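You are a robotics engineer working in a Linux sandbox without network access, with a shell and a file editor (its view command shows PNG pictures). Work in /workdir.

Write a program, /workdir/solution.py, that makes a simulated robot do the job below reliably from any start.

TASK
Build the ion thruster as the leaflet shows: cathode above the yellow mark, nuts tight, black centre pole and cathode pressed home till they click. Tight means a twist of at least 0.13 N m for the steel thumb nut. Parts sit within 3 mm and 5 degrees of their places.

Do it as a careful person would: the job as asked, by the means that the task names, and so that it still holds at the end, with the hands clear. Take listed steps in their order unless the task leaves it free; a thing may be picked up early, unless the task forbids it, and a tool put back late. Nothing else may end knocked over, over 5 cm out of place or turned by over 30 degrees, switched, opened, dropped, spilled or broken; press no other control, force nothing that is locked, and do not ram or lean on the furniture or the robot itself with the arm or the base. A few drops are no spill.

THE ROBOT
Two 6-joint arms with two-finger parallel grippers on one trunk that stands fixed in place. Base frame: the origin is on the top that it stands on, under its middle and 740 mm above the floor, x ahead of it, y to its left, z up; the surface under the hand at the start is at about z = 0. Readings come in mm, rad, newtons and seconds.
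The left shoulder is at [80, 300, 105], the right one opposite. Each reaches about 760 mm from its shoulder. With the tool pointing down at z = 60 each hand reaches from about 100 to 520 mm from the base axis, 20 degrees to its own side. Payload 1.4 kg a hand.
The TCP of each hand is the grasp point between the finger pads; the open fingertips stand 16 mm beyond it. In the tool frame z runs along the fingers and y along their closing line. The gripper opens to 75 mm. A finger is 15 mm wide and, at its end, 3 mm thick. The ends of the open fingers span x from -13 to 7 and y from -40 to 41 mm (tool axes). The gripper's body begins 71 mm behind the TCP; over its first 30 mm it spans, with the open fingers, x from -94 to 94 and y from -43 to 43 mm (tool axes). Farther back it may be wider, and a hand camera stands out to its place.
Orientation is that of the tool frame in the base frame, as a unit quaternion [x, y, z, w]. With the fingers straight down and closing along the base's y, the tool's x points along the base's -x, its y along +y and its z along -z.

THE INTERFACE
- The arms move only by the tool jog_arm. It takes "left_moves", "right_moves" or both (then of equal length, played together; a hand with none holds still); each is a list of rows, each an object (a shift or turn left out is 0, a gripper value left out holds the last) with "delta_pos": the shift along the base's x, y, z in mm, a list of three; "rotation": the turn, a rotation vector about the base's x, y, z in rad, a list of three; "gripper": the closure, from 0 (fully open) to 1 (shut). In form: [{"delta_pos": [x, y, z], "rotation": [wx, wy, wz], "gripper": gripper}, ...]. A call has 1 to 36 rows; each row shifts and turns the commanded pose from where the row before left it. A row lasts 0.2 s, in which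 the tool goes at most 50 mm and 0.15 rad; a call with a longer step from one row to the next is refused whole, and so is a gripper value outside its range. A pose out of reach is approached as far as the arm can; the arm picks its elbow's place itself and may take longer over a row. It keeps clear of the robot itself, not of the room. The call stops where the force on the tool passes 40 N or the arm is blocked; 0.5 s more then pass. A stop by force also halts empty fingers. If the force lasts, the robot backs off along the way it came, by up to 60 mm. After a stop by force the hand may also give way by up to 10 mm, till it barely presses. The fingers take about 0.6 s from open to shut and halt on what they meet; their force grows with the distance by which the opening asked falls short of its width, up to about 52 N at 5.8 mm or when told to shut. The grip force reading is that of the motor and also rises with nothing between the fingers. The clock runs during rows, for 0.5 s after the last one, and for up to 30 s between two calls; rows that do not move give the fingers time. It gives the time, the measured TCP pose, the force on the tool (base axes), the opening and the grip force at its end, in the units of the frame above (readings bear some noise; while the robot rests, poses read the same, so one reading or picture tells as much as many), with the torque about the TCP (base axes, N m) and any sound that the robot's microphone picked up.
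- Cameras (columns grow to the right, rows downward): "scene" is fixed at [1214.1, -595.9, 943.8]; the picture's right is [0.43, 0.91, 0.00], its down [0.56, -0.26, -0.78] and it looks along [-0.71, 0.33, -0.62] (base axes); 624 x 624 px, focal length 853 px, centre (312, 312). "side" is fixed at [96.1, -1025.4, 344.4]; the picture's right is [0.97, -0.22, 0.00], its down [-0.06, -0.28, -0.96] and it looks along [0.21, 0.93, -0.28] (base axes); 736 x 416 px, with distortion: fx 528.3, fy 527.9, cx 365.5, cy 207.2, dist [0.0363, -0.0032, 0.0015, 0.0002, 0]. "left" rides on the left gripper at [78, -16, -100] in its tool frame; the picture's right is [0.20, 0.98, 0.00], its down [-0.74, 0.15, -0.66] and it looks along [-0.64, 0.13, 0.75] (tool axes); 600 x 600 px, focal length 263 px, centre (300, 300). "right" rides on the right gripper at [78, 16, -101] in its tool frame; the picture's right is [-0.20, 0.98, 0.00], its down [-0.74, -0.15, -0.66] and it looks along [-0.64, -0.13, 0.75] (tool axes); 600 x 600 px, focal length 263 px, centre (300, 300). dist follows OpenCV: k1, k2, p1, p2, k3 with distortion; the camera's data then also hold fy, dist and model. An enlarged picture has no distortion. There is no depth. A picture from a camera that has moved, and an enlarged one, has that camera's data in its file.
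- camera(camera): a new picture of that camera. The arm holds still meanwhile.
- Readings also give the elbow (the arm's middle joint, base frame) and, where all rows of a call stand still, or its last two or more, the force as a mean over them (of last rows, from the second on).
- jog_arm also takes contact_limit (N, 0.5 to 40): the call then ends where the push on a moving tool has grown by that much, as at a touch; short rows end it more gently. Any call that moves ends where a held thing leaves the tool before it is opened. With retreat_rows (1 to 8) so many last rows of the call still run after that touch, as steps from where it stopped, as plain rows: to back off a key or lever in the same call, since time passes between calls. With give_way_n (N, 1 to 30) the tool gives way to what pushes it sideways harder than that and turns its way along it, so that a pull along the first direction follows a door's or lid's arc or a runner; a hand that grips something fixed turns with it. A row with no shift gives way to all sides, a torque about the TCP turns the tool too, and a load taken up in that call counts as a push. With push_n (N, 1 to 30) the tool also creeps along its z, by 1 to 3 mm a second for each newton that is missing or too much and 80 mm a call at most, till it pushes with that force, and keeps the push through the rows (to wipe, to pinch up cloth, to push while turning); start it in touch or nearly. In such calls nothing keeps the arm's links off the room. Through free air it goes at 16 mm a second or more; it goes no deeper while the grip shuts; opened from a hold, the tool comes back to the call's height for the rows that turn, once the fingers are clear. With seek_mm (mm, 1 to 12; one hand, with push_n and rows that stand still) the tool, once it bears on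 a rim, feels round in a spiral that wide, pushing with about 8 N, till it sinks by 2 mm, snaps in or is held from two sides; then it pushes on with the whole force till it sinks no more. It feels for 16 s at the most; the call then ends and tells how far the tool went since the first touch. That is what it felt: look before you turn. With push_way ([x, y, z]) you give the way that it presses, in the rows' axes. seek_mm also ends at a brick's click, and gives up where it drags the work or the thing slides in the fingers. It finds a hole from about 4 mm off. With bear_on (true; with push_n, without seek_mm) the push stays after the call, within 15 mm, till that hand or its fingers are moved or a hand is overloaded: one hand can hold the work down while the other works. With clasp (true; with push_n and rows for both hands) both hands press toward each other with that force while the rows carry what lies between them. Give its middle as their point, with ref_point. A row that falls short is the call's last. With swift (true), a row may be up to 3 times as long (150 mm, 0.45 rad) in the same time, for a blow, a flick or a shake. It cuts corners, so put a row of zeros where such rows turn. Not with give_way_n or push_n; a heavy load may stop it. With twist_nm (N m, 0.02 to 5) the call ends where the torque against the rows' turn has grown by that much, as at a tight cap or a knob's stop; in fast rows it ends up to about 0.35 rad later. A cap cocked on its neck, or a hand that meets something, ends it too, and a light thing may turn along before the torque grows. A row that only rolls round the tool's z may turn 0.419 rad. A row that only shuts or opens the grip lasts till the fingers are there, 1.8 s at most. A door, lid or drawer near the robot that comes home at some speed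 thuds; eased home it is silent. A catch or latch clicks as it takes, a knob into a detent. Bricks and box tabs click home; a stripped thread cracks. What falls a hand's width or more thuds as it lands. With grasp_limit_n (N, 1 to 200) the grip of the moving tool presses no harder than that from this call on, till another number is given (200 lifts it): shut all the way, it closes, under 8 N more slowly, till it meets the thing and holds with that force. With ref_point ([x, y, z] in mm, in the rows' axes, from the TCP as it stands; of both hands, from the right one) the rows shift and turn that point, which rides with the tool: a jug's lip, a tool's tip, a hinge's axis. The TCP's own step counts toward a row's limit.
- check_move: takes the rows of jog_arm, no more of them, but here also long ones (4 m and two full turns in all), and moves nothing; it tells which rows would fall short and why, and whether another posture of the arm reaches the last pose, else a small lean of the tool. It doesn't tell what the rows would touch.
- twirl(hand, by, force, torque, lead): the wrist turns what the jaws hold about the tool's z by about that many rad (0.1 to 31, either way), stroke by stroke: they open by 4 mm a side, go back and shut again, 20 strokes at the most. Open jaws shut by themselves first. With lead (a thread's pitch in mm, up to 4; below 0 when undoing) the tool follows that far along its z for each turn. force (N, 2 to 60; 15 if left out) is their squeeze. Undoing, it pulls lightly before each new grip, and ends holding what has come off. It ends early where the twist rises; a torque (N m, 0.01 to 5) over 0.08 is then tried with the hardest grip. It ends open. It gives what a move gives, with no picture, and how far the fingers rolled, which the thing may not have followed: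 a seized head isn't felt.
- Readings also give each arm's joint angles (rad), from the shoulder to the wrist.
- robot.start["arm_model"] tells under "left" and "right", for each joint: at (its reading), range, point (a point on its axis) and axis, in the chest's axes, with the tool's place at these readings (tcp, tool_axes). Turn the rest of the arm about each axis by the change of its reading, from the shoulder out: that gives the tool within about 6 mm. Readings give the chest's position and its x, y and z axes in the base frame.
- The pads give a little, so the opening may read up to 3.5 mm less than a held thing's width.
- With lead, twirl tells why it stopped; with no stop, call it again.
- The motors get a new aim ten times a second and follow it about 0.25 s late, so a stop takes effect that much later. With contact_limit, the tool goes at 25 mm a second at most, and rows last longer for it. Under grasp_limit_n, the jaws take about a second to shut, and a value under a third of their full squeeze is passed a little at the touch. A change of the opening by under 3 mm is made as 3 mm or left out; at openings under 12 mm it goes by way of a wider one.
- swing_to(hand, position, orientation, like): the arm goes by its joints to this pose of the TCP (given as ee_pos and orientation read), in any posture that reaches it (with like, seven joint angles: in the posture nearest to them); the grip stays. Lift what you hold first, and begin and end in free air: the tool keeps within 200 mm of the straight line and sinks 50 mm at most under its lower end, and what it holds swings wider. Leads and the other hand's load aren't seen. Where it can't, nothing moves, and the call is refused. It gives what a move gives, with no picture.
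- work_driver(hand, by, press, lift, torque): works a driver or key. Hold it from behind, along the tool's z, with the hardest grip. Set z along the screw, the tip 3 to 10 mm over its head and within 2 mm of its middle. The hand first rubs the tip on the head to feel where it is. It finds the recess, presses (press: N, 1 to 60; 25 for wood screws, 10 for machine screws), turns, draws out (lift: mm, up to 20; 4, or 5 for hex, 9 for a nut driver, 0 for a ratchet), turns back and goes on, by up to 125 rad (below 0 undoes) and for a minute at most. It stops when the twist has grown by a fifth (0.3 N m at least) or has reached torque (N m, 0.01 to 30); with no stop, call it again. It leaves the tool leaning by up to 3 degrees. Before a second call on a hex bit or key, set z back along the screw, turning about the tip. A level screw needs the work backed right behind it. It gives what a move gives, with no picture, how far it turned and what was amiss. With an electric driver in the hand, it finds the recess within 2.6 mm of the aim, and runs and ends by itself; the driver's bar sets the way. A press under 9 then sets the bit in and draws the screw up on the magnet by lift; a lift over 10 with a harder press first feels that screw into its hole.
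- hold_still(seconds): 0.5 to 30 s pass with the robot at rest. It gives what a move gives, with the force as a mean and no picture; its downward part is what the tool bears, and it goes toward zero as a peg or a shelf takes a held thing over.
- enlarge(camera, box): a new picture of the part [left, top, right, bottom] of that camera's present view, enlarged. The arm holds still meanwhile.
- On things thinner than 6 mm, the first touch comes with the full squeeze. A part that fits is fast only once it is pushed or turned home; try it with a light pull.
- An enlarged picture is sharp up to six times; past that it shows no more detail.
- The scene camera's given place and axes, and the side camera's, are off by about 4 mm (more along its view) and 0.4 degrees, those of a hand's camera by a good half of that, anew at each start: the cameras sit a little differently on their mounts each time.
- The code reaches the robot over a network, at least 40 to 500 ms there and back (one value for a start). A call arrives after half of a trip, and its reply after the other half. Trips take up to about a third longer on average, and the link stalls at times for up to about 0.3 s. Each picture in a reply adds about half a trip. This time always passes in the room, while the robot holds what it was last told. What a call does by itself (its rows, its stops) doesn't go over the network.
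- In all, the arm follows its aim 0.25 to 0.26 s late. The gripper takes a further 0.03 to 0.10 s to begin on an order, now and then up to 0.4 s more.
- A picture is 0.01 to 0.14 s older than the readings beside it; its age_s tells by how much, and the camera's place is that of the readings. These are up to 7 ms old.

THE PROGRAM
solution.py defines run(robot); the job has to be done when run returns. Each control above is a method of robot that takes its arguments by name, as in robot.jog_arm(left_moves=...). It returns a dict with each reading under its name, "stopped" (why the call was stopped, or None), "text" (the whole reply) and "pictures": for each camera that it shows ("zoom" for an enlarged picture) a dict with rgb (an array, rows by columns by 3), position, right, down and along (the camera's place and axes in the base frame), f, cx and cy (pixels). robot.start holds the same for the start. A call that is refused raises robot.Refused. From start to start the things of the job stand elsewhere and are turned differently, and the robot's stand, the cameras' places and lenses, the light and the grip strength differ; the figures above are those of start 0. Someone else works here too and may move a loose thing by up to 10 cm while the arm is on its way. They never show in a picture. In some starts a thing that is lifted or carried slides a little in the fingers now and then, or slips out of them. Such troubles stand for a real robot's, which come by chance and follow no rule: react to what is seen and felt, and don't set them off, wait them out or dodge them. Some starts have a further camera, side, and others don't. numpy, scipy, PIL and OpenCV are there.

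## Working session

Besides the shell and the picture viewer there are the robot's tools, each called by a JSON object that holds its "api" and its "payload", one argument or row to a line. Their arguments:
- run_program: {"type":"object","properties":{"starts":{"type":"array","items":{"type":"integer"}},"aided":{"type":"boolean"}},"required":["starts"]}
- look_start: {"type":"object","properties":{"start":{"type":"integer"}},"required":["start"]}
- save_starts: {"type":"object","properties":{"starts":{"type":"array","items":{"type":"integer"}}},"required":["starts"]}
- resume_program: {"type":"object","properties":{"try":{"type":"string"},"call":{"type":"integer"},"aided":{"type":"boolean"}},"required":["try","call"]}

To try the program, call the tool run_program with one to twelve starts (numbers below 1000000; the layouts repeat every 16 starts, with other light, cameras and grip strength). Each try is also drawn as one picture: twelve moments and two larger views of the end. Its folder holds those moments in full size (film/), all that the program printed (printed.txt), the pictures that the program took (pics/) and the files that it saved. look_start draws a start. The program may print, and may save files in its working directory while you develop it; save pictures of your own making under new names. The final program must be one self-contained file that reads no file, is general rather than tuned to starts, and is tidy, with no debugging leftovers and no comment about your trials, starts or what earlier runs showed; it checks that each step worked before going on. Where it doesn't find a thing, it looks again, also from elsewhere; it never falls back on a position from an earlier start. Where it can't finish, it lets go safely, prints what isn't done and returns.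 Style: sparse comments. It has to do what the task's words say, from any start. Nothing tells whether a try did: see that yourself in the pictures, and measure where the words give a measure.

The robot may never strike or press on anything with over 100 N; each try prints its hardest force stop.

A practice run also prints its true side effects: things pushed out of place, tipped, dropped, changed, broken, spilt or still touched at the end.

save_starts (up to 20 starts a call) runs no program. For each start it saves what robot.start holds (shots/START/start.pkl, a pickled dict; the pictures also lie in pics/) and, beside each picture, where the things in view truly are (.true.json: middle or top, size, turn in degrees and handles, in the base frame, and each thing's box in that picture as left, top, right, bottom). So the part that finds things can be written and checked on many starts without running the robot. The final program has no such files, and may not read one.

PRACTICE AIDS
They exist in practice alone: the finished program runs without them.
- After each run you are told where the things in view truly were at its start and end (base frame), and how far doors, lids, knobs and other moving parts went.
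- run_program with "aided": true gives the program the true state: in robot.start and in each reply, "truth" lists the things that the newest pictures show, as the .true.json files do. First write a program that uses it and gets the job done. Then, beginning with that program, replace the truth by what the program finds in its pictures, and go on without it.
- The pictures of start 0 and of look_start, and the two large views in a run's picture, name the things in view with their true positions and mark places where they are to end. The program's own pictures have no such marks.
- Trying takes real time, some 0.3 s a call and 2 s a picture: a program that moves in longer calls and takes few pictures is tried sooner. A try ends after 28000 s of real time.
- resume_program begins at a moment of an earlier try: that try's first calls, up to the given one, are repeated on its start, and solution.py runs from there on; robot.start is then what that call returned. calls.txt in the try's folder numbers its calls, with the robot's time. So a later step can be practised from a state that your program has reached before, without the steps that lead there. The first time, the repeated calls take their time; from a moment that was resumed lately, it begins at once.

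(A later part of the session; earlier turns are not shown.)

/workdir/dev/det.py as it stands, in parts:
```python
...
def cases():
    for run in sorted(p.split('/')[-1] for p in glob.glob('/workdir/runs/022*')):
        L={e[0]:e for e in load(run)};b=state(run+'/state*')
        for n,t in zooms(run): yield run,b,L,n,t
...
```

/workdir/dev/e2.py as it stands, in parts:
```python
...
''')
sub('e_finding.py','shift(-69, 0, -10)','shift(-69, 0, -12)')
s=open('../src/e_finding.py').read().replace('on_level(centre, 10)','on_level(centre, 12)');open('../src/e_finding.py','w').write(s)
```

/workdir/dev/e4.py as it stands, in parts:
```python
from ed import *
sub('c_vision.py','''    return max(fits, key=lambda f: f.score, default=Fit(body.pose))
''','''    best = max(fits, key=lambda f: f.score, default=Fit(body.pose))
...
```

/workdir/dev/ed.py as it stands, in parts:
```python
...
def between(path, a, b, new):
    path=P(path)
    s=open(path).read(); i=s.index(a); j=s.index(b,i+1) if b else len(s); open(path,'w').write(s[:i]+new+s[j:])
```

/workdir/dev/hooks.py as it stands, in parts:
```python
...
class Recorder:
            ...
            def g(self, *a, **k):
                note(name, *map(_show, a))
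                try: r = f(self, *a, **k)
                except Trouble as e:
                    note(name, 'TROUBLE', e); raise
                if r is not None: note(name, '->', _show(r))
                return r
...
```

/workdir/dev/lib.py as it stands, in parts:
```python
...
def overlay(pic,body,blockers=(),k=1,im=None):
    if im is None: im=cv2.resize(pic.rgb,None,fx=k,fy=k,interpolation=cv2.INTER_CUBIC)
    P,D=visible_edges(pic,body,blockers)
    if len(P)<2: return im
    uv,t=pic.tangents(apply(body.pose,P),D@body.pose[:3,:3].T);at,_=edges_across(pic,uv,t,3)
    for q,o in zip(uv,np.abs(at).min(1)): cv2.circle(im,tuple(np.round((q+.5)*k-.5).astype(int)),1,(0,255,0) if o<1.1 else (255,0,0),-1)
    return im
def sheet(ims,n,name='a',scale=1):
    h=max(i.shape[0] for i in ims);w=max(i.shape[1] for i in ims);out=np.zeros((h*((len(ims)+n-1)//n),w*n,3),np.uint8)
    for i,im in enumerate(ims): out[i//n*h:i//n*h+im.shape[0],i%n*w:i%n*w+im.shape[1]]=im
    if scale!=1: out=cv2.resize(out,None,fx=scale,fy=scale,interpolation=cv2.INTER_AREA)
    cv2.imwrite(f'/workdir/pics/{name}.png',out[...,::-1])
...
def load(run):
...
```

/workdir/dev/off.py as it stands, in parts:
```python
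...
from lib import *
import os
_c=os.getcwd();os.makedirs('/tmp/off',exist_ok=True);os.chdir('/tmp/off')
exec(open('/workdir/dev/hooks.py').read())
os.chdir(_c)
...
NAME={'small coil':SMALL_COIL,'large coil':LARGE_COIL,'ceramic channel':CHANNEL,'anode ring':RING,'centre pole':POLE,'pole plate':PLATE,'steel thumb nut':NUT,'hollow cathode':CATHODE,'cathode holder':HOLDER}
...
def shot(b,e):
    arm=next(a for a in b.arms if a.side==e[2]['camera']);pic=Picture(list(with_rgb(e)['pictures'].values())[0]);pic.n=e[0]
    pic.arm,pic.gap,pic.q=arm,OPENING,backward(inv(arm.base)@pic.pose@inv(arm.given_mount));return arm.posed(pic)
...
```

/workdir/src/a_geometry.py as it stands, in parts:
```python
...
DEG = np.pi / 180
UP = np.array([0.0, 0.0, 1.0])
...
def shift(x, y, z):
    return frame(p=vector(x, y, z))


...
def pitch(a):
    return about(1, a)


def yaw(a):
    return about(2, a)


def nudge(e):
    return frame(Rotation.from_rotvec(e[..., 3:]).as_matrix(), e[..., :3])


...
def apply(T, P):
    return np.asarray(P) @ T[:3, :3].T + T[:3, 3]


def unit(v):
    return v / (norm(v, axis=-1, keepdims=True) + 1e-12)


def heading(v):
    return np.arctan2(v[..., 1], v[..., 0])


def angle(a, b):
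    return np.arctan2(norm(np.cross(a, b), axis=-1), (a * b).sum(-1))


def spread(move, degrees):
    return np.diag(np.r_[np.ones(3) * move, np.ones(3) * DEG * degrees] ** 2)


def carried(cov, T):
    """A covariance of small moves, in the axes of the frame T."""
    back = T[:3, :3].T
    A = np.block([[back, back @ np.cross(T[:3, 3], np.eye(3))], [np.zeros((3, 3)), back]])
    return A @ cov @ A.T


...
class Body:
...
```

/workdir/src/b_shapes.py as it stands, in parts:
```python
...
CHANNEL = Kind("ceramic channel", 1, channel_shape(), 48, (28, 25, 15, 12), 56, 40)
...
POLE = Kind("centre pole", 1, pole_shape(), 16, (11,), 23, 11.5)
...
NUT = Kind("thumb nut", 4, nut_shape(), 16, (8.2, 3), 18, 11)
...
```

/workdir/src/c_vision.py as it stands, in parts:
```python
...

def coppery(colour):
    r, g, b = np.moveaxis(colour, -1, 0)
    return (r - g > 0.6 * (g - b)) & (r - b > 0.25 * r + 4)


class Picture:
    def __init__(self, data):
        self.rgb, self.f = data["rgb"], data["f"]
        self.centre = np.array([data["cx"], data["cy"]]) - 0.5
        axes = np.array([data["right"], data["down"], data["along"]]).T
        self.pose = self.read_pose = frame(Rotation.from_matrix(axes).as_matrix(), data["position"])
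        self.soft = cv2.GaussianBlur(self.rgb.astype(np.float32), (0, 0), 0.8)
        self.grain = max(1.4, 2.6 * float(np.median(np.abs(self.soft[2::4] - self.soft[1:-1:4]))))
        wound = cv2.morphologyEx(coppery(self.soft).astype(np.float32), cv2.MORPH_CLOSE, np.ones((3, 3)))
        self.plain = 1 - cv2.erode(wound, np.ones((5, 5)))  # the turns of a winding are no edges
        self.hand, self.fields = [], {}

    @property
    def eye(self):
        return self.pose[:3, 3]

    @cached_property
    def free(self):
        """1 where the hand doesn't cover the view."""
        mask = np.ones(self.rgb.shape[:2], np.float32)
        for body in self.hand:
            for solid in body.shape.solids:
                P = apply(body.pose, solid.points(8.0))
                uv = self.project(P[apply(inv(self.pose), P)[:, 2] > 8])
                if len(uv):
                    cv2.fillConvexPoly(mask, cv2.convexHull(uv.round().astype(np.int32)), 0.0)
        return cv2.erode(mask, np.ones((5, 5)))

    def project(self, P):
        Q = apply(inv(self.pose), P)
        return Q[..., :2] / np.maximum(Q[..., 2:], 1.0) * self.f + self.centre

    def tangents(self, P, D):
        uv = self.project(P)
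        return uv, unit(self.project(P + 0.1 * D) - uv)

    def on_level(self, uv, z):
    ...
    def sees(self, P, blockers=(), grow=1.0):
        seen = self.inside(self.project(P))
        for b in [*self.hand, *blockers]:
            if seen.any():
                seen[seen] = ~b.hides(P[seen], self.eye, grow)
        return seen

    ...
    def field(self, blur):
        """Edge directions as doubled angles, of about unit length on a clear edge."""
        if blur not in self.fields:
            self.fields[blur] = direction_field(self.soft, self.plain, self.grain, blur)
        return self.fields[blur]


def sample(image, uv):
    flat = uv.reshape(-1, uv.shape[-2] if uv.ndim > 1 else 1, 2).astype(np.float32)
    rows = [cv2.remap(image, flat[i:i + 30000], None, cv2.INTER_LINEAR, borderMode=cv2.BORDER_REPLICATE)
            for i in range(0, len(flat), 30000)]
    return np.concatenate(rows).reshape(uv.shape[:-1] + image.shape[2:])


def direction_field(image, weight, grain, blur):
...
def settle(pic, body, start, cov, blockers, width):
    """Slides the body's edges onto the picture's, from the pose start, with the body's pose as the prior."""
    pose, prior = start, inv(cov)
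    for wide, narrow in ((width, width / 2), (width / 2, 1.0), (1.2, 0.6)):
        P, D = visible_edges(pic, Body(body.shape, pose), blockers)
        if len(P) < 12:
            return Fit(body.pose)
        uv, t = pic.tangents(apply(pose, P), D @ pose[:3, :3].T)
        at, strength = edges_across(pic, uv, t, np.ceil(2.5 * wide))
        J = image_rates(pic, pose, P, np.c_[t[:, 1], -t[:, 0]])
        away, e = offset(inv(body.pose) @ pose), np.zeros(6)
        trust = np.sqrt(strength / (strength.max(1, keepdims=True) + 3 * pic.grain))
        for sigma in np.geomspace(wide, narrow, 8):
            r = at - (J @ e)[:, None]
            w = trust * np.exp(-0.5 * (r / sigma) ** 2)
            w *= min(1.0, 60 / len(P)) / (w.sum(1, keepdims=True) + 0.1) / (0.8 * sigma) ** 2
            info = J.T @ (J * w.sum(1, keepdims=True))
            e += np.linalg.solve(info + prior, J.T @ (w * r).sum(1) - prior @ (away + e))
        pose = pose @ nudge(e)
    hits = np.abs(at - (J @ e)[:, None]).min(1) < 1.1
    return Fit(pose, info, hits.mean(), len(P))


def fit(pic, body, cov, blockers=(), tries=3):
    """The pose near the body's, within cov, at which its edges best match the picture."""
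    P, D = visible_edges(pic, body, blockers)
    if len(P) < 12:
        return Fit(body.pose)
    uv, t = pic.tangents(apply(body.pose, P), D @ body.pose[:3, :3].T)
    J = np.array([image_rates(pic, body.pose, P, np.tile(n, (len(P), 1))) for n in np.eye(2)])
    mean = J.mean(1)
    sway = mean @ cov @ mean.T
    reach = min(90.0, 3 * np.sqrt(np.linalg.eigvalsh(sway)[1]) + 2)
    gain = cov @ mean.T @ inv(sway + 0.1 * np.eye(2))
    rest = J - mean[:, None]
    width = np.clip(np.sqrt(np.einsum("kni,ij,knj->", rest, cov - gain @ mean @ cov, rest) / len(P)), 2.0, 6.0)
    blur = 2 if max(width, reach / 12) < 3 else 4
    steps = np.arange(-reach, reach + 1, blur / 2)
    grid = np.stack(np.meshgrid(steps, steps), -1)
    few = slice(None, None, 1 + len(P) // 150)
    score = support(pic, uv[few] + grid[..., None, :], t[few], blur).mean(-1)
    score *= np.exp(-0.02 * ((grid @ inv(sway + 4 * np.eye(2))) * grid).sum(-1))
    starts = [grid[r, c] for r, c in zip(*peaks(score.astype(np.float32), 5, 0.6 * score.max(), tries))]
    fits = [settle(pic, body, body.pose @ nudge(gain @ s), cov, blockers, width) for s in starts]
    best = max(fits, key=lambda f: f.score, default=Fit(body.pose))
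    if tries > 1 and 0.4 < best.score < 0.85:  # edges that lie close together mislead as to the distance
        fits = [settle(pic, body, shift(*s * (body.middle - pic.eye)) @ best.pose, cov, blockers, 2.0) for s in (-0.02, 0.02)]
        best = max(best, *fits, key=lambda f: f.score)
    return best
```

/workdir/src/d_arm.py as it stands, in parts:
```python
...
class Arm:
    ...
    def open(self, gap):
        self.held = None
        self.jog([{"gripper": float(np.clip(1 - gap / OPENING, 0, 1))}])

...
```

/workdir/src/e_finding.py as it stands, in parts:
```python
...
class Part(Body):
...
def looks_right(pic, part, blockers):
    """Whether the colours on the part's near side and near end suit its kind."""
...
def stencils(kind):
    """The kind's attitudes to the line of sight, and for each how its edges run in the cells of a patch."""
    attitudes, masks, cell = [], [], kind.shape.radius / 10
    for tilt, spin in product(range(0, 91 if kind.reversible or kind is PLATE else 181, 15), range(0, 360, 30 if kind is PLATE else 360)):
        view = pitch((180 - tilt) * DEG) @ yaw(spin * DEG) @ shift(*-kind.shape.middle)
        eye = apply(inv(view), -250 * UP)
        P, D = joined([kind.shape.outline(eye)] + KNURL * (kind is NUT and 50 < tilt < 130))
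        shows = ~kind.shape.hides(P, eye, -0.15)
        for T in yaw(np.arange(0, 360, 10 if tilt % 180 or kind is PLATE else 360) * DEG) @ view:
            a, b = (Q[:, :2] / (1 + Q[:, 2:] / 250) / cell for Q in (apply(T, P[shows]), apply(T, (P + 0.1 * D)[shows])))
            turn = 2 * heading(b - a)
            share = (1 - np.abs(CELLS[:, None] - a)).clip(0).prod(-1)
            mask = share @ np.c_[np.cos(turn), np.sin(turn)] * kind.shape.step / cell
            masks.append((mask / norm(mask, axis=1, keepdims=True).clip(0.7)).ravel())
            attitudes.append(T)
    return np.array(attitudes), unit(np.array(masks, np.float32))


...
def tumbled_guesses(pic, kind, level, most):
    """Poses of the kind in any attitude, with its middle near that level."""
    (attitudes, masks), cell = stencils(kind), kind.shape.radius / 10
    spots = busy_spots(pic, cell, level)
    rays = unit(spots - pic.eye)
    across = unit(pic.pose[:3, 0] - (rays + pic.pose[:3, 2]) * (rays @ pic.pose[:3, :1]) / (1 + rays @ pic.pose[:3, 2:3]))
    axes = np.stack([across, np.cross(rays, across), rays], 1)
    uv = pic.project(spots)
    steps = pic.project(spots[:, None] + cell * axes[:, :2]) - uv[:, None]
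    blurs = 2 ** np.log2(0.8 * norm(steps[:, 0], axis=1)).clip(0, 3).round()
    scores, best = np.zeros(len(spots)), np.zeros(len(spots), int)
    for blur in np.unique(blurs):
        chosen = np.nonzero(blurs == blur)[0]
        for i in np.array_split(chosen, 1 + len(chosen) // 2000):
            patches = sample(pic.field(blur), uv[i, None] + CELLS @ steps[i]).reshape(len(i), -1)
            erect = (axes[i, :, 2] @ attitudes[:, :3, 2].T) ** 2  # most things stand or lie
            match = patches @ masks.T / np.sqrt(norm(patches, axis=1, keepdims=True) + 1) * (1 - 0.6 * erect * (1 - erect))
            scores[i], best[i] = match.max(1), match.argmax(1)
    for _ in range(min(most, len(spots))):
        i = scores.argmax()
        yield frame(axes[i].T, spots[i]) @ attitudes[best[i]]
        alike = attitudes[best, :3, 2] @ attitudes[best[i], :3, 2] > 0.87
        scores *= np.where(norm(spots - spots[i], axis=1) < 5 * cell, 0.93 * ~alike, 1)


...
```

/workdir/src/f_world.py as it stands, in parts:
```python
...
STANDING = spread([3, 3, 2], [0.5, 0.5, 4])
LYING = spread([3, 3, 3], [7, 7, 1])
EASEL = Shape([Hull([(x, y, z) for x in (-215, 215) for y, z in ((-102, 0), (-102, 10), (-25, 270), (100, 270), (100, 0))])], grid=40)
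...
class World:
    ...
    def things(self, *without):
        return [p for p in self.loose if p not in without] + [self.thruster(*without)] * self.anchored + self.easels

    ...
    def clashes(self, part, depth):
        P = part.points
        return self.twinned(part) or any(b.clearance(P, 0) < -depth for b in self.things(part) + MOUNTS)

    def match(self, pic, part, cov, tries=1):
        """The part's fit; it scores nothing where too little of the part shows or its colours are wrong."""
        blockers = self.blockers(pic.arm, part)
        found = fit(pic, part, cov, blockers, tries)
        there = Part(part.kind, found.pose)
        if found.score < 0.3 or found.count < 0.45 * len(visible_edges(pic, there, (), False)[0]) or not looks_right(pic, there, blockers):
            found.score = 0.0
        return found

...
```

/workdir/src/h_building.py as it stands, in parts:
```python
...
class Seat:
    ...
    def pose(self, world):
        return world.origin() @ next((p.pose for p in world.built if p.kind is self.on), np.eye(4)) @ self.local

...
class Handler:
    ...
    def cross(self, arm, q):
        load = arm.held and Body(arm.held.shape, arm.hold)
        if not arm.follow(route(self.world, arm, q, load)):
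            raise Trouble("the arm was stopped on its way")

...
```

```bash
cd /workdir/dev && cat > why.py <<'EOF'
from det import *
ims=[]
for run,b,L,n,t in cases():
    if f'{run[9:]}/{n}' not in sys.argv[1:]: continue
    k=NAME[t['name']];w=b.world;pic=shot(b,L[n-1]);z=shot(b,L[n]);c=np.array(t['centre']);w.loose=[p for p in w.loose if norm(p.middle-c)>45]
    G=[p for p in (Part(k,T) for T in tumbled_guesses(pic,k,2+min(k.width,k.shape.hi[2])/2 if c[2]<40 else c[2],12)) if norm(p.middle-c)<15];F=[fit(pic,p,LYING,w.things(),1) for p in G]
    print(run[9:],n,k.name,t['tilt'],[(round(angle(p.pose[:3,2],UP)/DEG),round(angle(f.pose[:3,2],UP)/DEG),round(float(f.score),2),int(looks_right(pic,Part(k,f.pose),())),int(w.clashes(p,7))) for p,f in zip(G,F)][:5])
    f=max(F,key=lambda f:f.score);g=fit(z,Part(k,f.pose),spread(4,5));print('    close',round(g.score,2),looks_right(z,Part(k,g.pose),()),apply(g.pose,k.shape.middle)-c,fit(z,Part(k,g.pose@k.flip),spread(4,5)).score)
    for p,T in ((pic,f.pose),(z,g.pose)):
        im=overlay(p,Body(k.shape,T),k=2);uv=p.project(apply(T,k.shape.points))*2;m=(uv.min(0)+uv.max(0))/2;h=min(599,int((uv.max(0)-uv.min(0)).max()*.6));m=m.astype(int).clip(h,1200-h)
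        ims.append(cv2.resize(im[m[1]-h:m[1]+h,m[0]-h:m[0]+h],(250,250)))
sheet(ims,6)
EOF
python why.py 0/245 11/211 13/209 14/213 14/240 15/212 15/224 3/206 5/242 8/208 8/184 13/240
```

```text
0 245 thumb nut 90 [(86, 85, 0.83, 1, 0), (159, 173, 0.44, 1, 0)]
    close 0.68 True [-0.81  0.1  -0.22] 0.49767441860465117
11 211 thumb nut 90 [(83, 79, 0.75, 1, 0), (160, 155, 0.4, 1, 0), (85, 95, 0.66, 1, 0)]
    close 0.5 True [ 10.11   1.08 -15.23] 0.3641025641025641
13 209 cathode 92 [(93, 88, 0.33, 1, 0), (125, 117, 0.32, 1, 0)]
    close 0.29 True [-3.06  4.36 -5.12] 0.23671497584541062
13 240 large coil 90 [(92, 97, 0.35, 1, 0), (115, 123, 0.48, 1, 0)]
    close 0.51 True [-1.81 18.33  5.51] 0.5186915887850467
14 213 centre pole 90 [(21, 25, 0.51, 1, 0), (93, 99, 0.3, 1, 0), (9, 13, 0.34, 1, 0), (86, 93, 0.43, 1, 0)]
    close 0.31 True [-2.39 -1.86 -6.22] 0.25333333333333335
14 240 thumb nut 90 [(84, 85, 0.7, 1, 0), (97, 95, 0.55, 1, 0), (108, 91, 0.58, 1, 0), (78, 84, 0.48, 1, 0)]
    close 0.58 True [ 0.19 -1.73 -1.4 ] 0.467005076142132
15 212 centre pole 90 [(90, 97, 0.38, 1, 0), (89, 82, 0.38, 1, 0), (172, 171, 0.38, 1, 0)]
    close 0.28 True [-14.07   9.28  11.25] 0.2925531914893617
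15 224 ceramic channel 90 [(85, 83, 0.38, 1, 0), (80, 88, 0.42, 1, 0), (81, 80, 0.28, 1, 0)]
    close 0.74 True [-3.4   2.79  0.45] 0.4810810810810811
3 206 centre pole 90 [(94, 90, 0.25, 1, 0), (161, 156, 0.27, 1, 0), (3, 1, 0.3, 1, 0), (42, 42, 0.25, 1, 0), (28, 28, 0.3, 1, 0)]
    close 0.42 True [-1.57  4.73  0.74] 0.2692307692307692
5 242 small coil 90 [(85, 90, 0.55, 1, 0), (84, 90, 0.54, 1, 0)]
    close 0.45 True [-0.1  -0.45 -0.37] 0.4587628865979381
8 184 cathode 92 [(93, 91, 0.37, 1, 0)]
    close 0.63 True [ 0.77  1.25 -2.33] 0.3625
8 208 thumb nut 0 [(8, 1, 0.78, 1, 0), (39, 25, 0.91, 1, 0), (24, 3, 0.81, 1, 0), (31, 29, 0.6, 1, 0), (38, 27, 0.69, 1, 0)]
    close 0.72 True [ 1.74 -1.66  0.16] 0.27074235807860264
```

View /workdir/pics/a.png

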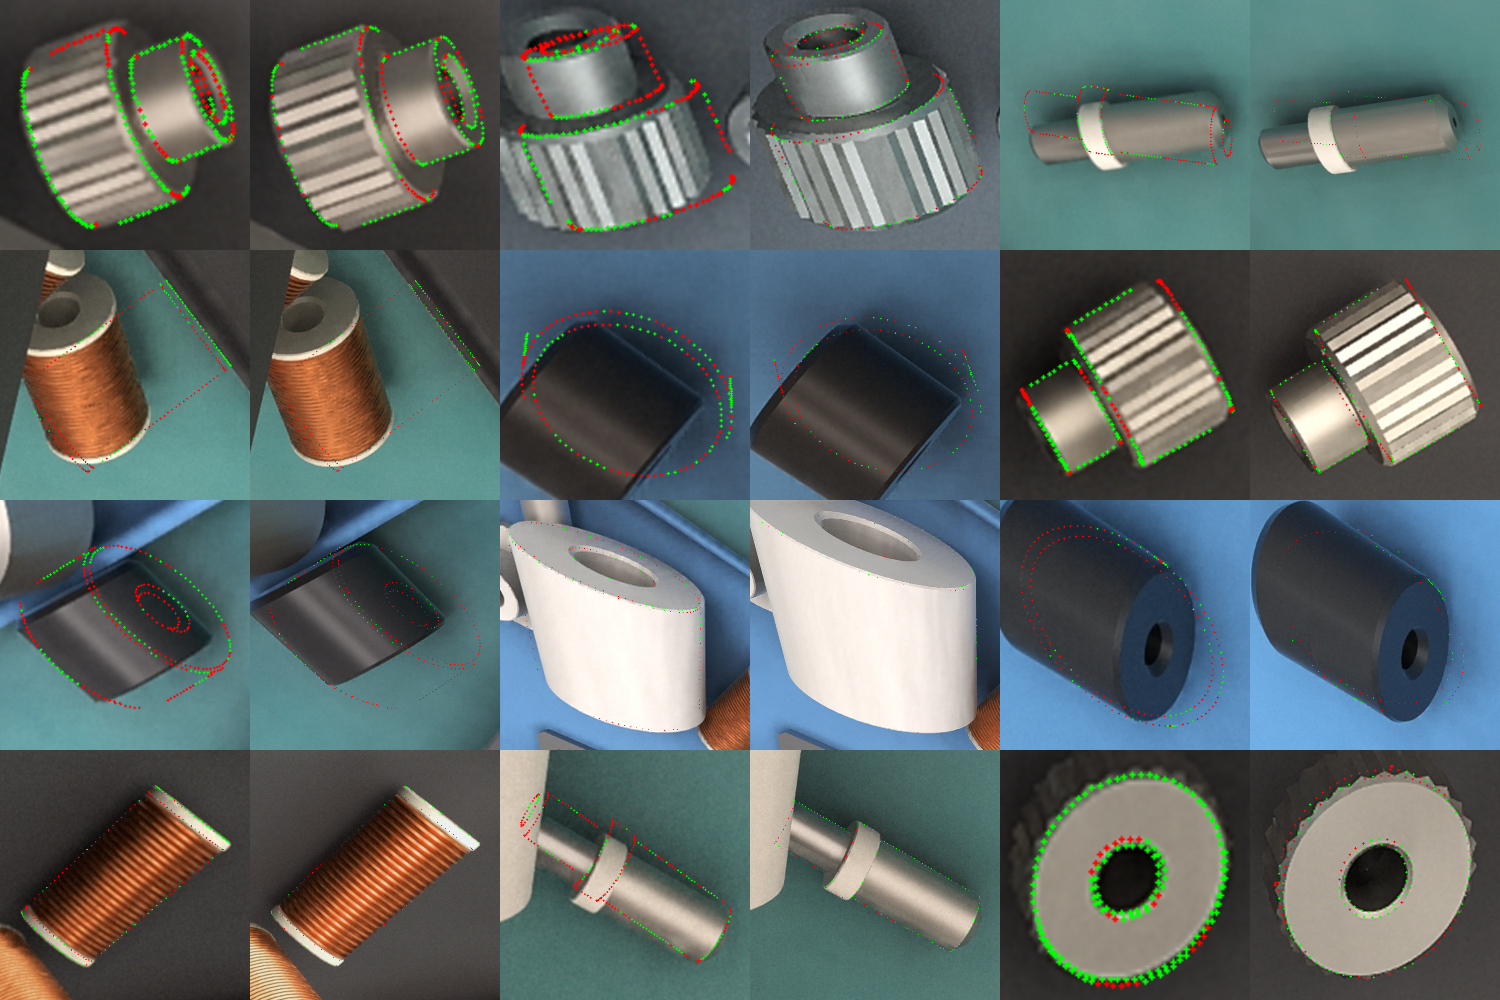

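```bash
cd /workdir && dev/e <<'EOF'
sub('c_vision','''    @cached_property
    def free(self):''','''    @cached_property
    def shrunk(self):
        cx, cy = (self.centre + 0.5) / 2
        right, down, along = np.eye(3)
        return Picture(dict(rgb=cv2.resize(self.rgb, None, fx=0.5, fy=0.5, interpolation=cv2.INTER_AREA), f=self.f / 2, cx=cx, cy=cy,
                            right=right, down=down, along=along, position=self.eye))

    def half(self):
        self.shrunk.pose, self.shrunk.hand = self.pose, self.hand
        return self.shrunk

    @cached_property
    def free(self):''')
sub('c_vision','''    pose, prior = start, inv(cov)
''','''    if width > 4:
        start, width = settle(pic.half(), body, start, cov, blockers, width / 2).pose, 2.5
    pose, prior = start, inv(cov)
''')
sub('c_vision','''.min(1) < 1.1
''','''.min(1) < max(1.1, 0.17 * pic.f / (inv(pic.pose) @ pose)[2, 3])
''')
sub('c_vision','''/ len(P)), 2.0, 6.0)
    blur = 2 if max(width, reach / 12) < 3 else 4
''','''/ len(P)), 2.0, 16.0)
    blur = 2 if max(width, reach / 12) < 3 else 4 if width < 7 else 8
''')
sub('c_vision','self.pose = self.read_pose = frame','self.pose = frame')
sub('f_world','LYING = spread([3, 3, 3], [7, 7, 1])','LYING = spread(4, [9, 9, 1])')
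sub('f_world','found = fit(pic, part, cov, blockers, tries)','found = fit(pic, part, carried(cov, shift(*-part.shape.middle)), blockers, tries)')
EOF
grep -n read_pose src/* dev/hooks.py; cd dev; python det2.py
```

```text
99.66891837120056 Counter({('thumb nut', 'ok'): 27, ('large coil', 'ok'): 20, ('small coil', 'ok'): 11, ('anode ring', 'ok'): 8, ('centre pole', 'ok'): 7, ('cathode', 'ok'): 7, ('ceramic channel', 'ok'): 7, ('cathode', 'none'): 4, ('centre pole', 'none'): 3, ('ceramic channel', 'none'): 2, ('thumb nut', 'none'): 2, ('thumb nut', 'WRONG'): 2, ('small coil', 'none'): 1, ('large coil', 'none'): 1})
ceramic channel 0/214 90 none 1
thumb nut 0/245 90 none 4
thumb nut 11/209 90 WRONG 0.6 82 5
thumb nut 11/211 90 none 4
centre pole 14/213 90 none 2
centre pole 15/212 90 none 1
cathode 15/228 93 none 1
centre pole 3/206 90 none 0
cathode 3/208 92 none 1
ceramic channel 3/229 90 none 2
small coil 5/242 90 none 2
cathode 8/184 92 none 1
thumb nut 8/208 0 WRONG 0.78 0 2
cathode 9/221 85 none 0
large coil 9/251 88 none 0
```

```bash
cd /workdir/dev && cat > why2.py <<'EOF'
from det import *
ims=[]
for run,b,L,n,t in cases():
    if f'{run[9:]}/{n}' not in sys.argv[1:]: continue
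    k=NAME[t['name']];w=b.world;pic=shot(b,L[n-1]);c=np.array(t['centre']);w.loose=[p for p in w.loose if norm(p.middle-c)>45]
    G=[p for p in (Part(k,T) for T in tumbled_guesses(pic,k,2+min(k.width,k.shape.hi[2])/2 if c[2]<40 else c[2],12)) if norm(p.middle-c)<15]
    h=min(299,int(k.shape.radius*1.7*pic.f/norm(c-pic.eye)));uv=pic.project(c).astype(int).clip(h,600-h);print(c,norm(c-pic.eye),pic.f,pic.grain)
    cut=lambda im:cv2.resize(im[uv[1]-h:uv[1]+h,uv[0]-h:uv[0]+h],(250,250))
    f=pic.field(4);ims.append(cut(cv2.cvtColor(np.dstack([(heading(f)/DEG/2)%180,255+0*f[...,0],(norm(f,axis=2)*400).clip(0,255)]).astype(np.uint8),cv2.COLOR_HSV2RGB)))
    for i in range(5): ims.append(cut(overlay(pic,G[i]) if i<len(G) else pic.rgb))
sheet(ims,6)
EOF
python why2.py 14/213 15/212 3/206 3/208
```

```text
[ 322. -203.   15.] 323.24727906976193 822.3 1.4
[ 358. -256.   11.] 361.59934961662077 744.7 1.5065368652343751
[ 247. -264.   15.] 284.293869678167 789.4 1.4
[ 272. -137.    8.] 293.75109038731324 830.9 1.5239234924316407
```

View /workdir/pics/a.png

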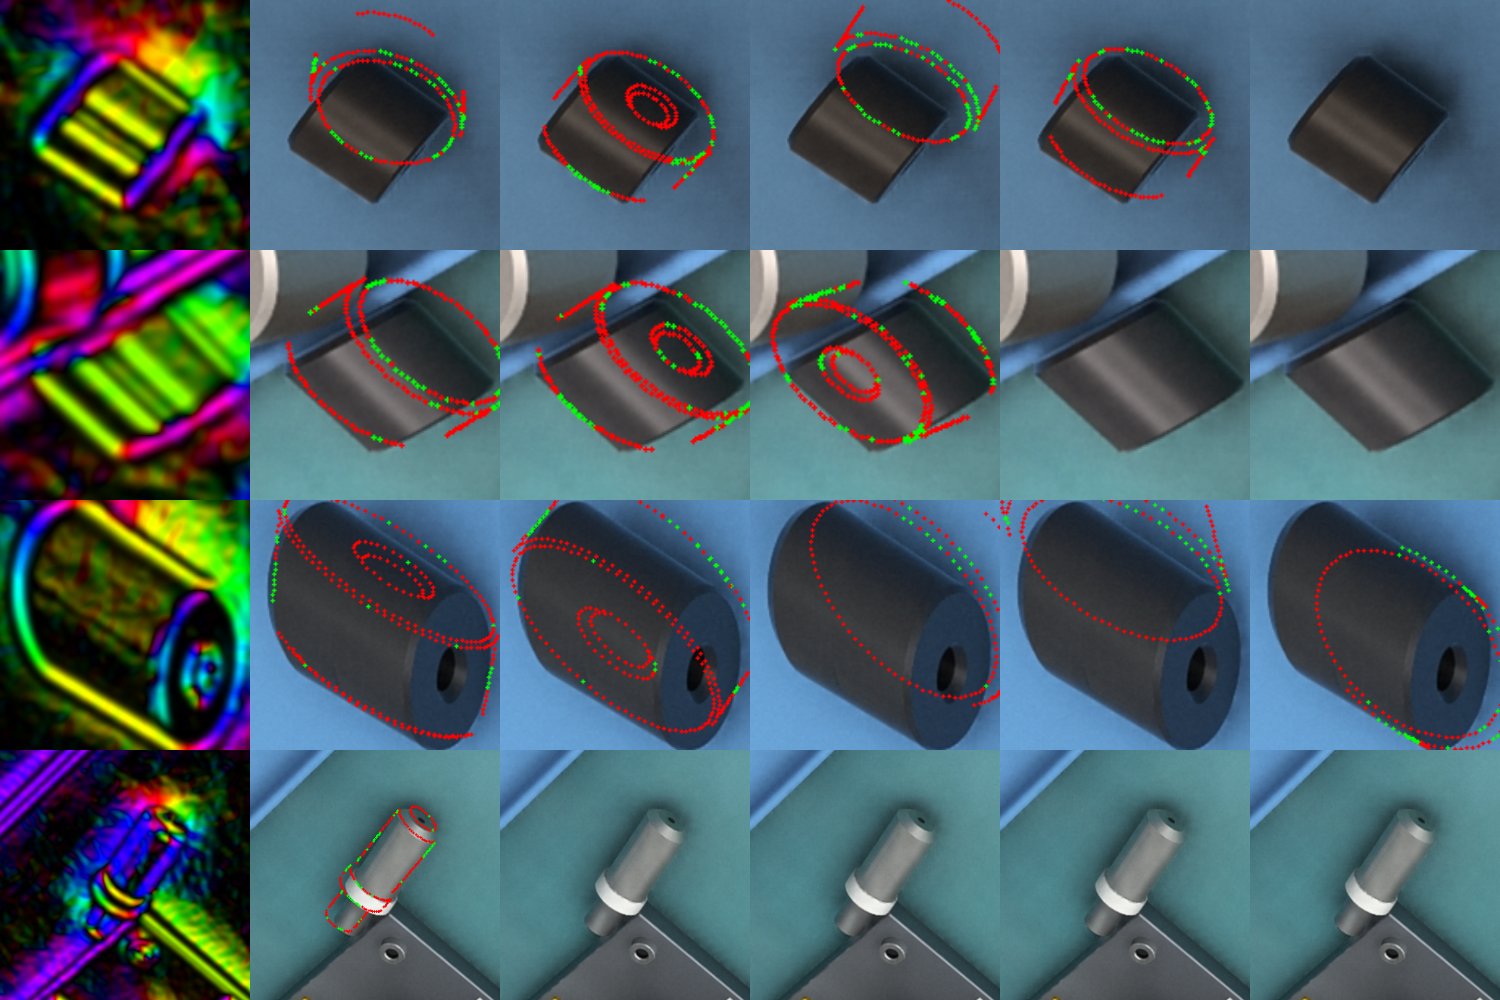

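```bash
cd /workdir && dev/e <<'EOF'
sub('c_vision','''            self.fields[blur] = direction_field(self.soft, self.plain, self.grain, blur)
        return self.fields[blur]
''','''            self.fields[blur] = direction_field(self.soft, self.plain, self.grain, blur)
        return self.fields[blur]

    @cached_property
    def sharp_field(self):
        """The same without soft shadows and highlights."""
        return direction_field(PAR[0] * (self.soft - cv2.GaussianBlur(self.soft, (0, 0), PAR[1])), self.plain, self.grain, 1)
''')
sub('c_vision','def coppery','PAR = [1.5, 2, 0.7, 1]\ndef coppery')
sub('e_finding','''        chosen = np.nonzero(blurs == blur)[0]
''','''        chosen, field = np.nonzero(blurs == blur)[0], cv2.GaussianBlur(pic.sharp_field, (0, 0), PAR[2] * blur) * (1 + blur) / 2
''')
sub('e_finding','sample(pic.field(blur), uv[i, None]','sample(field, uv[i, None]')
sub('e_finding','KNURL * (kind is NUT and 50','KNURL * (kind is NUT and PAR[3] and 50')
EOF
cd dev && cat > det4.py <<'EOF'
from det import *
C=[];A=pickle.load(open('axes.pkl','rb')) if os.path.exists('axes.pkl') else {}
for run,b,L,n,t in cases():
    k=NAME[t['name']];pic=shot(b,L[n-1]);c=np.array(t['centre']);b.world.loose=[p for p in b.world.loose if norm(p.middle-c)>20];name=f'{run[9:]}/{n}'
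    if pic.sees(c+np.r_[np.eye(3),-np.eye(3)]*k.width*.3,b.world.things()).all():
        if name not in A:
            z=shot(b,L[n]);f=max((fit(z,Body(k.shape,shift(*c)@yaw(a*DEG)@pitch(t['tilt']*DEG)@shift(*-k.shape.middle)),spread(2,3),(),1) for a in range(0,360,10 if 3<t['tilt']<177 else 360)),key=lambda f:f.score);A[name]=f.pose[:3,2],f.score
        if A[name][1]>.45: C.append((k,pic,c,A[name][0],name))
pickle.dump(A,open('axes.pkl','wb'))
for par in eval(sys.argv[1]):
    if par[3]!=PAR[3]: stencils.cache_clear()
    PAR[:]=par;v=[]
    for k,pic,c,ax,name in C:
        r=99;pic.__dict__.pop('sharp_field',0)
        for i,T in enumerate(tumbled_guesses(pic,k,2+min(k.width,k.shape.hi[2])/2 if c[2]<40 else c[2],20)):
            m=apply(T,k.shape.middle);d=angle(T[:3,2],ax)/DEG;d=min(d,180-d) if k.reversible or k in (POLE,CHANNEL) else d
            if norm(np.cross(m-c,unit(c-pic.eye)))<8 and d<22: r=i;break
        v.append((k.name[:9],name,r))
    print(par,[sum(x[2]<m for x in v) for m in (1,3,8,20,100)],[x for x in v if x[2]>7])
EOF
python det4.py "[(1,30,.5,1),(1.5,2,.7,1),(1.5,2,.5,1),(2.5,1.5,.7,1),(1,3,.7,1),(1.5,2,.7,0)]"
```

```text
(1, 30, 0.5, 1) [62, 86, 94, 96, 99] [('centre po', '14/213', 99), ('centre po', '15/212', 99), ('centre po', '3/206', 99), ('anode rin', '5/219', 10), ('anode rin', '8/191', 9)]
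(1.5, 2, 0.7, 1) [71, 93, 98, 99, 99] [('thumb nut', '3/204', 8)]
(1.5, 2, 0.5, 1) [72, 91, 99, 99, 99] []
(2.5, 1.5, 0.7, 1) [73, 91, 98, 99, 99] [('thumb nut', '3/204', 8)]
(1, 3, 0.7, 1) [68, 92, 98, 99, 99] [('thumb nut', '3/204', 10)]
(1.5, 2, 0.7, 0) [64, 79, 86, 89, 99] [('thumb nut', '0/241', 99), ('thumb nut', '11/209', 99), ('thumb nut', '11/211', 10), ('thumb nut', '13/235', 99), ('thumb nut', '14/238', 99), ('thumb nut', '14/240', 99), ('thumb nut', '15/208', 11), ('thumb nut', '15/243', 99), ('thumb nut', '3/202', 99), ('thumb nut', '3/204', 99), ('thumb nut', '4/231', 99), ('thumb nut', '4/255', 99), ('thumb nut', '5/261', 12)]
```

```bash
cd /workdir && dev/e <<'EOF'
sub('c_vision','PAR = [1.5, 2, 0.7, 1]\n','')
sub('c_vision','PAR[0]','1.5');sub('c_vision','PAR[1]','2')
sub('e_finding','PAR[2] * blur','blur / 2');sub('e_finding','PAR[3] and ','')
EOF
cd dev; python det2.py; sed -i 's/F=\[fit(pic,p,LYING,/F=[fit(pic,p,carried(LYING,shift(*-k.shape.middle)),/; s/g=fit(z,Part(k,f.pose),spread(4,5))/g=w.close_match(z,Part(k,f.pose),4)/' why.py
```

```text
101.57364749908447 Counter({('thumb nut', 'ok'): 27, ('large coil', 'ok'): 20, ('small coil', 'ok'): 11, ('centre pole', 'ok'): 9, ('anode ring', 'ok'): 8, ('ceramic channel', 'ok'): 7, ('cathode', 'none'): 6, ('cathode', 'ok'): 5, ('ceramic channel', 'none'): 2, ('thumb nut', 'none'): 2, ('thumb nut', 'WRONG'): 2, ('centre pole', 'WRONG'): 1, ('small coil', 'none'): 1, ('large coil', 'none'): 1})
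ceramic channel 0/214 90 none 2
thumb nut 0/245 90 none 5
thumb nut 11/209 90 WRONG 0.6 82 3
thumb nut 11/211 90 none 5
cathode 13/209 92 none 1
centre pole 14/213 90 WRONG 0.73 90 2
cathode 15/228 93 none 1
cathode 3/208 92 none 2
ceramic channel 3/229 90 none 2
cathode 5/223 92 none 2
small coil 5/242 90 none 2
cathode 8/184 92 none 0
thumb nut 8/208 0 WRONG 0.82 0 2
cathode 9/221 85 none 2
large coil 9/251 88 none 2
```

```bash
cd /workdir/dev && python why.py 0/245 11/209 11/211 13/209 14/213 3/208 3/229 5/223 8/208
```

```text
0 245 thumb nut 90 [(86, 85, 0.82, 1, 0), (83, 84, 0.84, 1, 0)]
    close 0.0 True [ 2.68 -6.5  -8.77] 0.3286384976525822
11 209 thumb nut 90 [(92, 82, 0.71, 1, 0), (88, 82, 0.69, 1, 0), (93, 96, 0.56, 1, 0), (81, 75, 0.59, 1, 0)]
    close 0.57 True [-1.4   0.53  0.49] 0.5279187817258884
11 211 thumb nut 90 [(83, 82, 0.88, 1, 0)]
    close 0.0 True [  7.58   1.75 -12.53] 0.3567567567567568
13 209 cathode 92 [(96, 96, 0.32, 1, 0), (96, 93, 0.3, 1, 0)]
    close 0.88 True [ 1.11  2.35 -1.83] 0.32905982905982906
14 213 centre pole 90 [(90, 91, 0.77, 1, 0), (102, 91, 0.57, 1, 0)]
    close 0.73 True [-6.4   0.65  7.8 ] 0.8263157894736842
3 208 cathode 92 [(93, 91, 0.48, 1, 0), (100, 135, 0.43, 1, 0)]
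    close 0.4 True [-5.44 -0.27  5.77] 0.2857142857142857
3 229 ceramic channel 90 [(88, 92, 0.76, 1, 0), (82, 89, 0.8, 1, 0)]
    close 0.81 True [ 7.23 -9.49 -7.3 ] 0.5652173913043478
5 223 cathode 92 [(96, 88, 0.55, 1, 0), (142, 136, 0.35, 1, 0)]
    close 0.42 True [ 1.2  -1.17 -0.97] 0.3961352657004831
8 208 thumb nut 0 [(8, 1, 0.8, 1, 0), (39, 27, 0.76, 1, 0), (31, 31, 0.61, 1, 0), (38, 25, 0.93, 1, 0), (24, 1, 0.79, 1, 0)]
    close 0.81 True [-2.05 -0.87  3.28] 0.3230769230769231
```

View /workdir/pics/a.png

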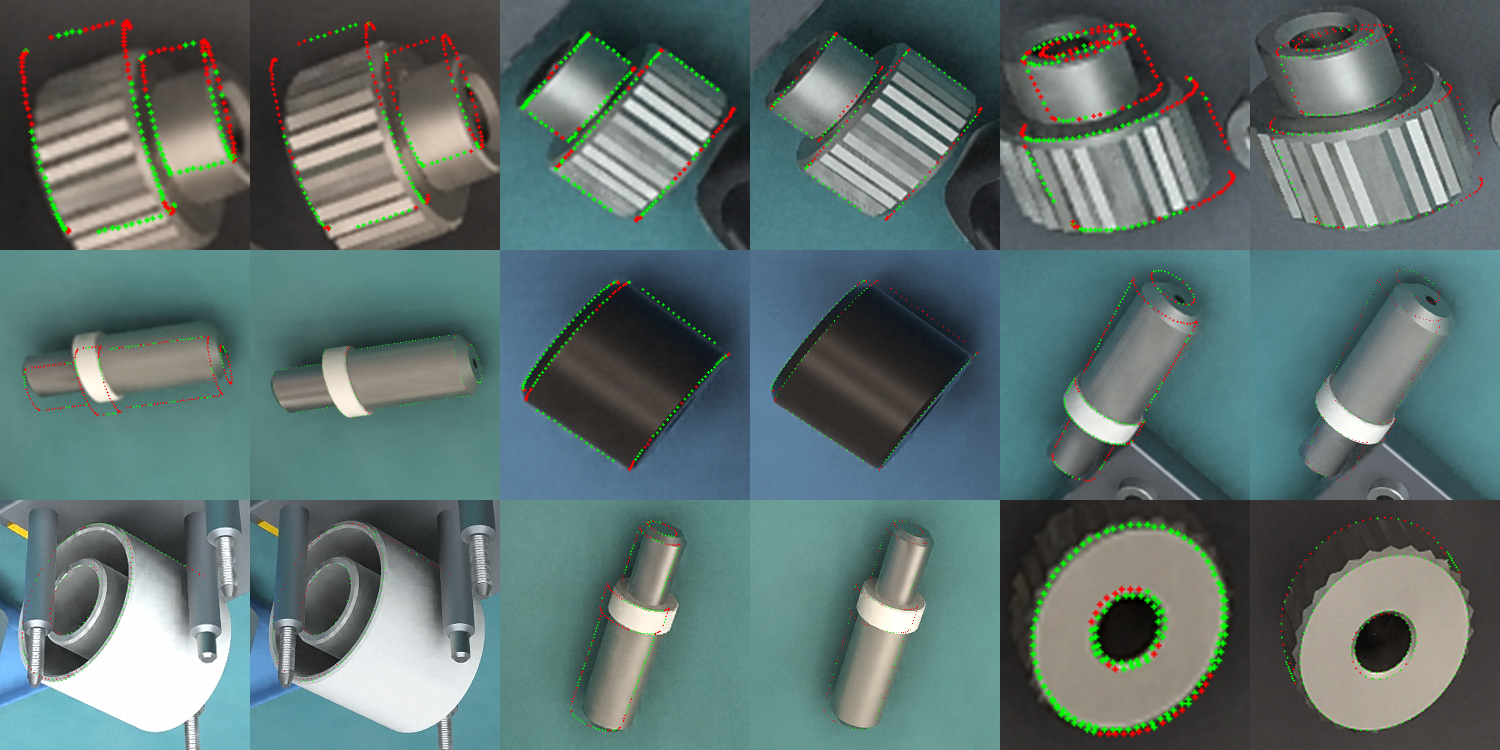

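```bash
cd /workdir && dev/e <<'EOF'
sub('c_vision','self.shrunk.pose, self.shrunk.hand = self.pose, self.hand','self.shrunk.pose, self.shrunk.hand, self.shrunk.grain = self.pose, self.hand, 2 * self.grain')
between('c_vision','    if tries > 1 and 0.4 < best.score','    return best\n','''    for jolt in JOLTS[:6 * (tries - 1)]:  # edges that lie close together mislead
        if 0.3 < best.score < 0.85:
            start = best.pose @ nudge((np.eye(6) - 0.75 * gain @ mean) @ np.linalg.cholesky(cov) @ jolt)
            best = max(best, settle(pic, body, start, cov, blockers, min(width, 4.0)), key=lambda f: f.score)
''')
sub('c_vision','def coppery','JOLTS = 0.7 * np.random.default_rng(0).normal(size=(24, 6))\n\n\ndef coppery')
sub('c_vision','''        if blur not in self.fields:
            self.fields[blur] = direction_field(self.soft, self.plain, self.grain, blur)
''','''        if blur not in self.fields and SHARP:
            self.fields[blur] = cv2.GaussianBlur(self.sharp_field, (0, 0), blur / 2) * (1 + blur) / 2
        if blur not in self.fields:
            self.fields[blur] = direction_field(self.soft, self.plain, self.grain, blur)
''')
sub('c_vision','def coppery','import os\nSHARP = os.environ.get("SH")\ndef coppery')
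EOF
cd dev; (SH=1 python det2.py > /tmp/b.txt &  python det2.py; wait; cat /tmp/b.txt)
```

```text
163.2271945476532 Counter({('thumb nut', 'ok'): 28, ('large coil', 'ok'): 20, ('small coil', 'ok'): 11, ('centre pole', 'ok'): 9, ('cathode', 'ok'): 8, ('anode ring', 'ok'): 8, ('ceramic channel', 'ok'): 8, ('thumb nut', 'none'): 2, ('cathode', 'none'): 2, ('ceramic channel', 'none'): 1, ('centre pole', 'none'): 1, ('cathode', 'WRONG'): 1, ('small coil', 'none'): 1, ('thumb nut', 'WRONG'): 1, ('large coil', 'none'): 1})
ceramic channel 0/214 90 none 1
thumb nut 0/245 90 none 5
thumb nut 11/211 90 none 5
centre pole 14/213 90 none 2
cathode 15/228 93 none 1
cathode 3/208 92 WRONG 0.6 43 1
small coil 5/242 90 none 2
thumb nut 8/208 0 WRONG 0.83 0 2
cathode 9/221 85 none 2
large coil 9/251 88 none 1
158.13837504386902 Counter({('thumb nut', 'ok'): 27, ('large coil', 'ok'): 20, ('small coil', 'ok'): 11, ('centre pole', 'ok'): 9, ('cathode', 'ok'): 9, ('anode ring', 'ok'): 8, ('ceramic channel', 'ok'): 8, ('thumb nut', 'none'): 3, ('cathode', 'none'): 2, ('ceramic channel', 'none'): 1, ('centre pole', 'none'): 1, ('small coil', 'none'): 1, ('thumb nut', 'WRONG'): 1, ('large coil', 'none'): 1})
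ceramic channel 0/214 90 none 1
thumb nut 0/245 90 none 5
thumb nut 11/211 90 none 5
centre pole 14/213 90 none 2
cathode 15/228 93 none 1
thumb nut 4/255 62 none 3
small coil 5/242 90 none 2
thumb nut 8/208 0 WRONG 0.83 0 2
cathode 9/221 85 none 2
large coil 9/251 88 none 2
```

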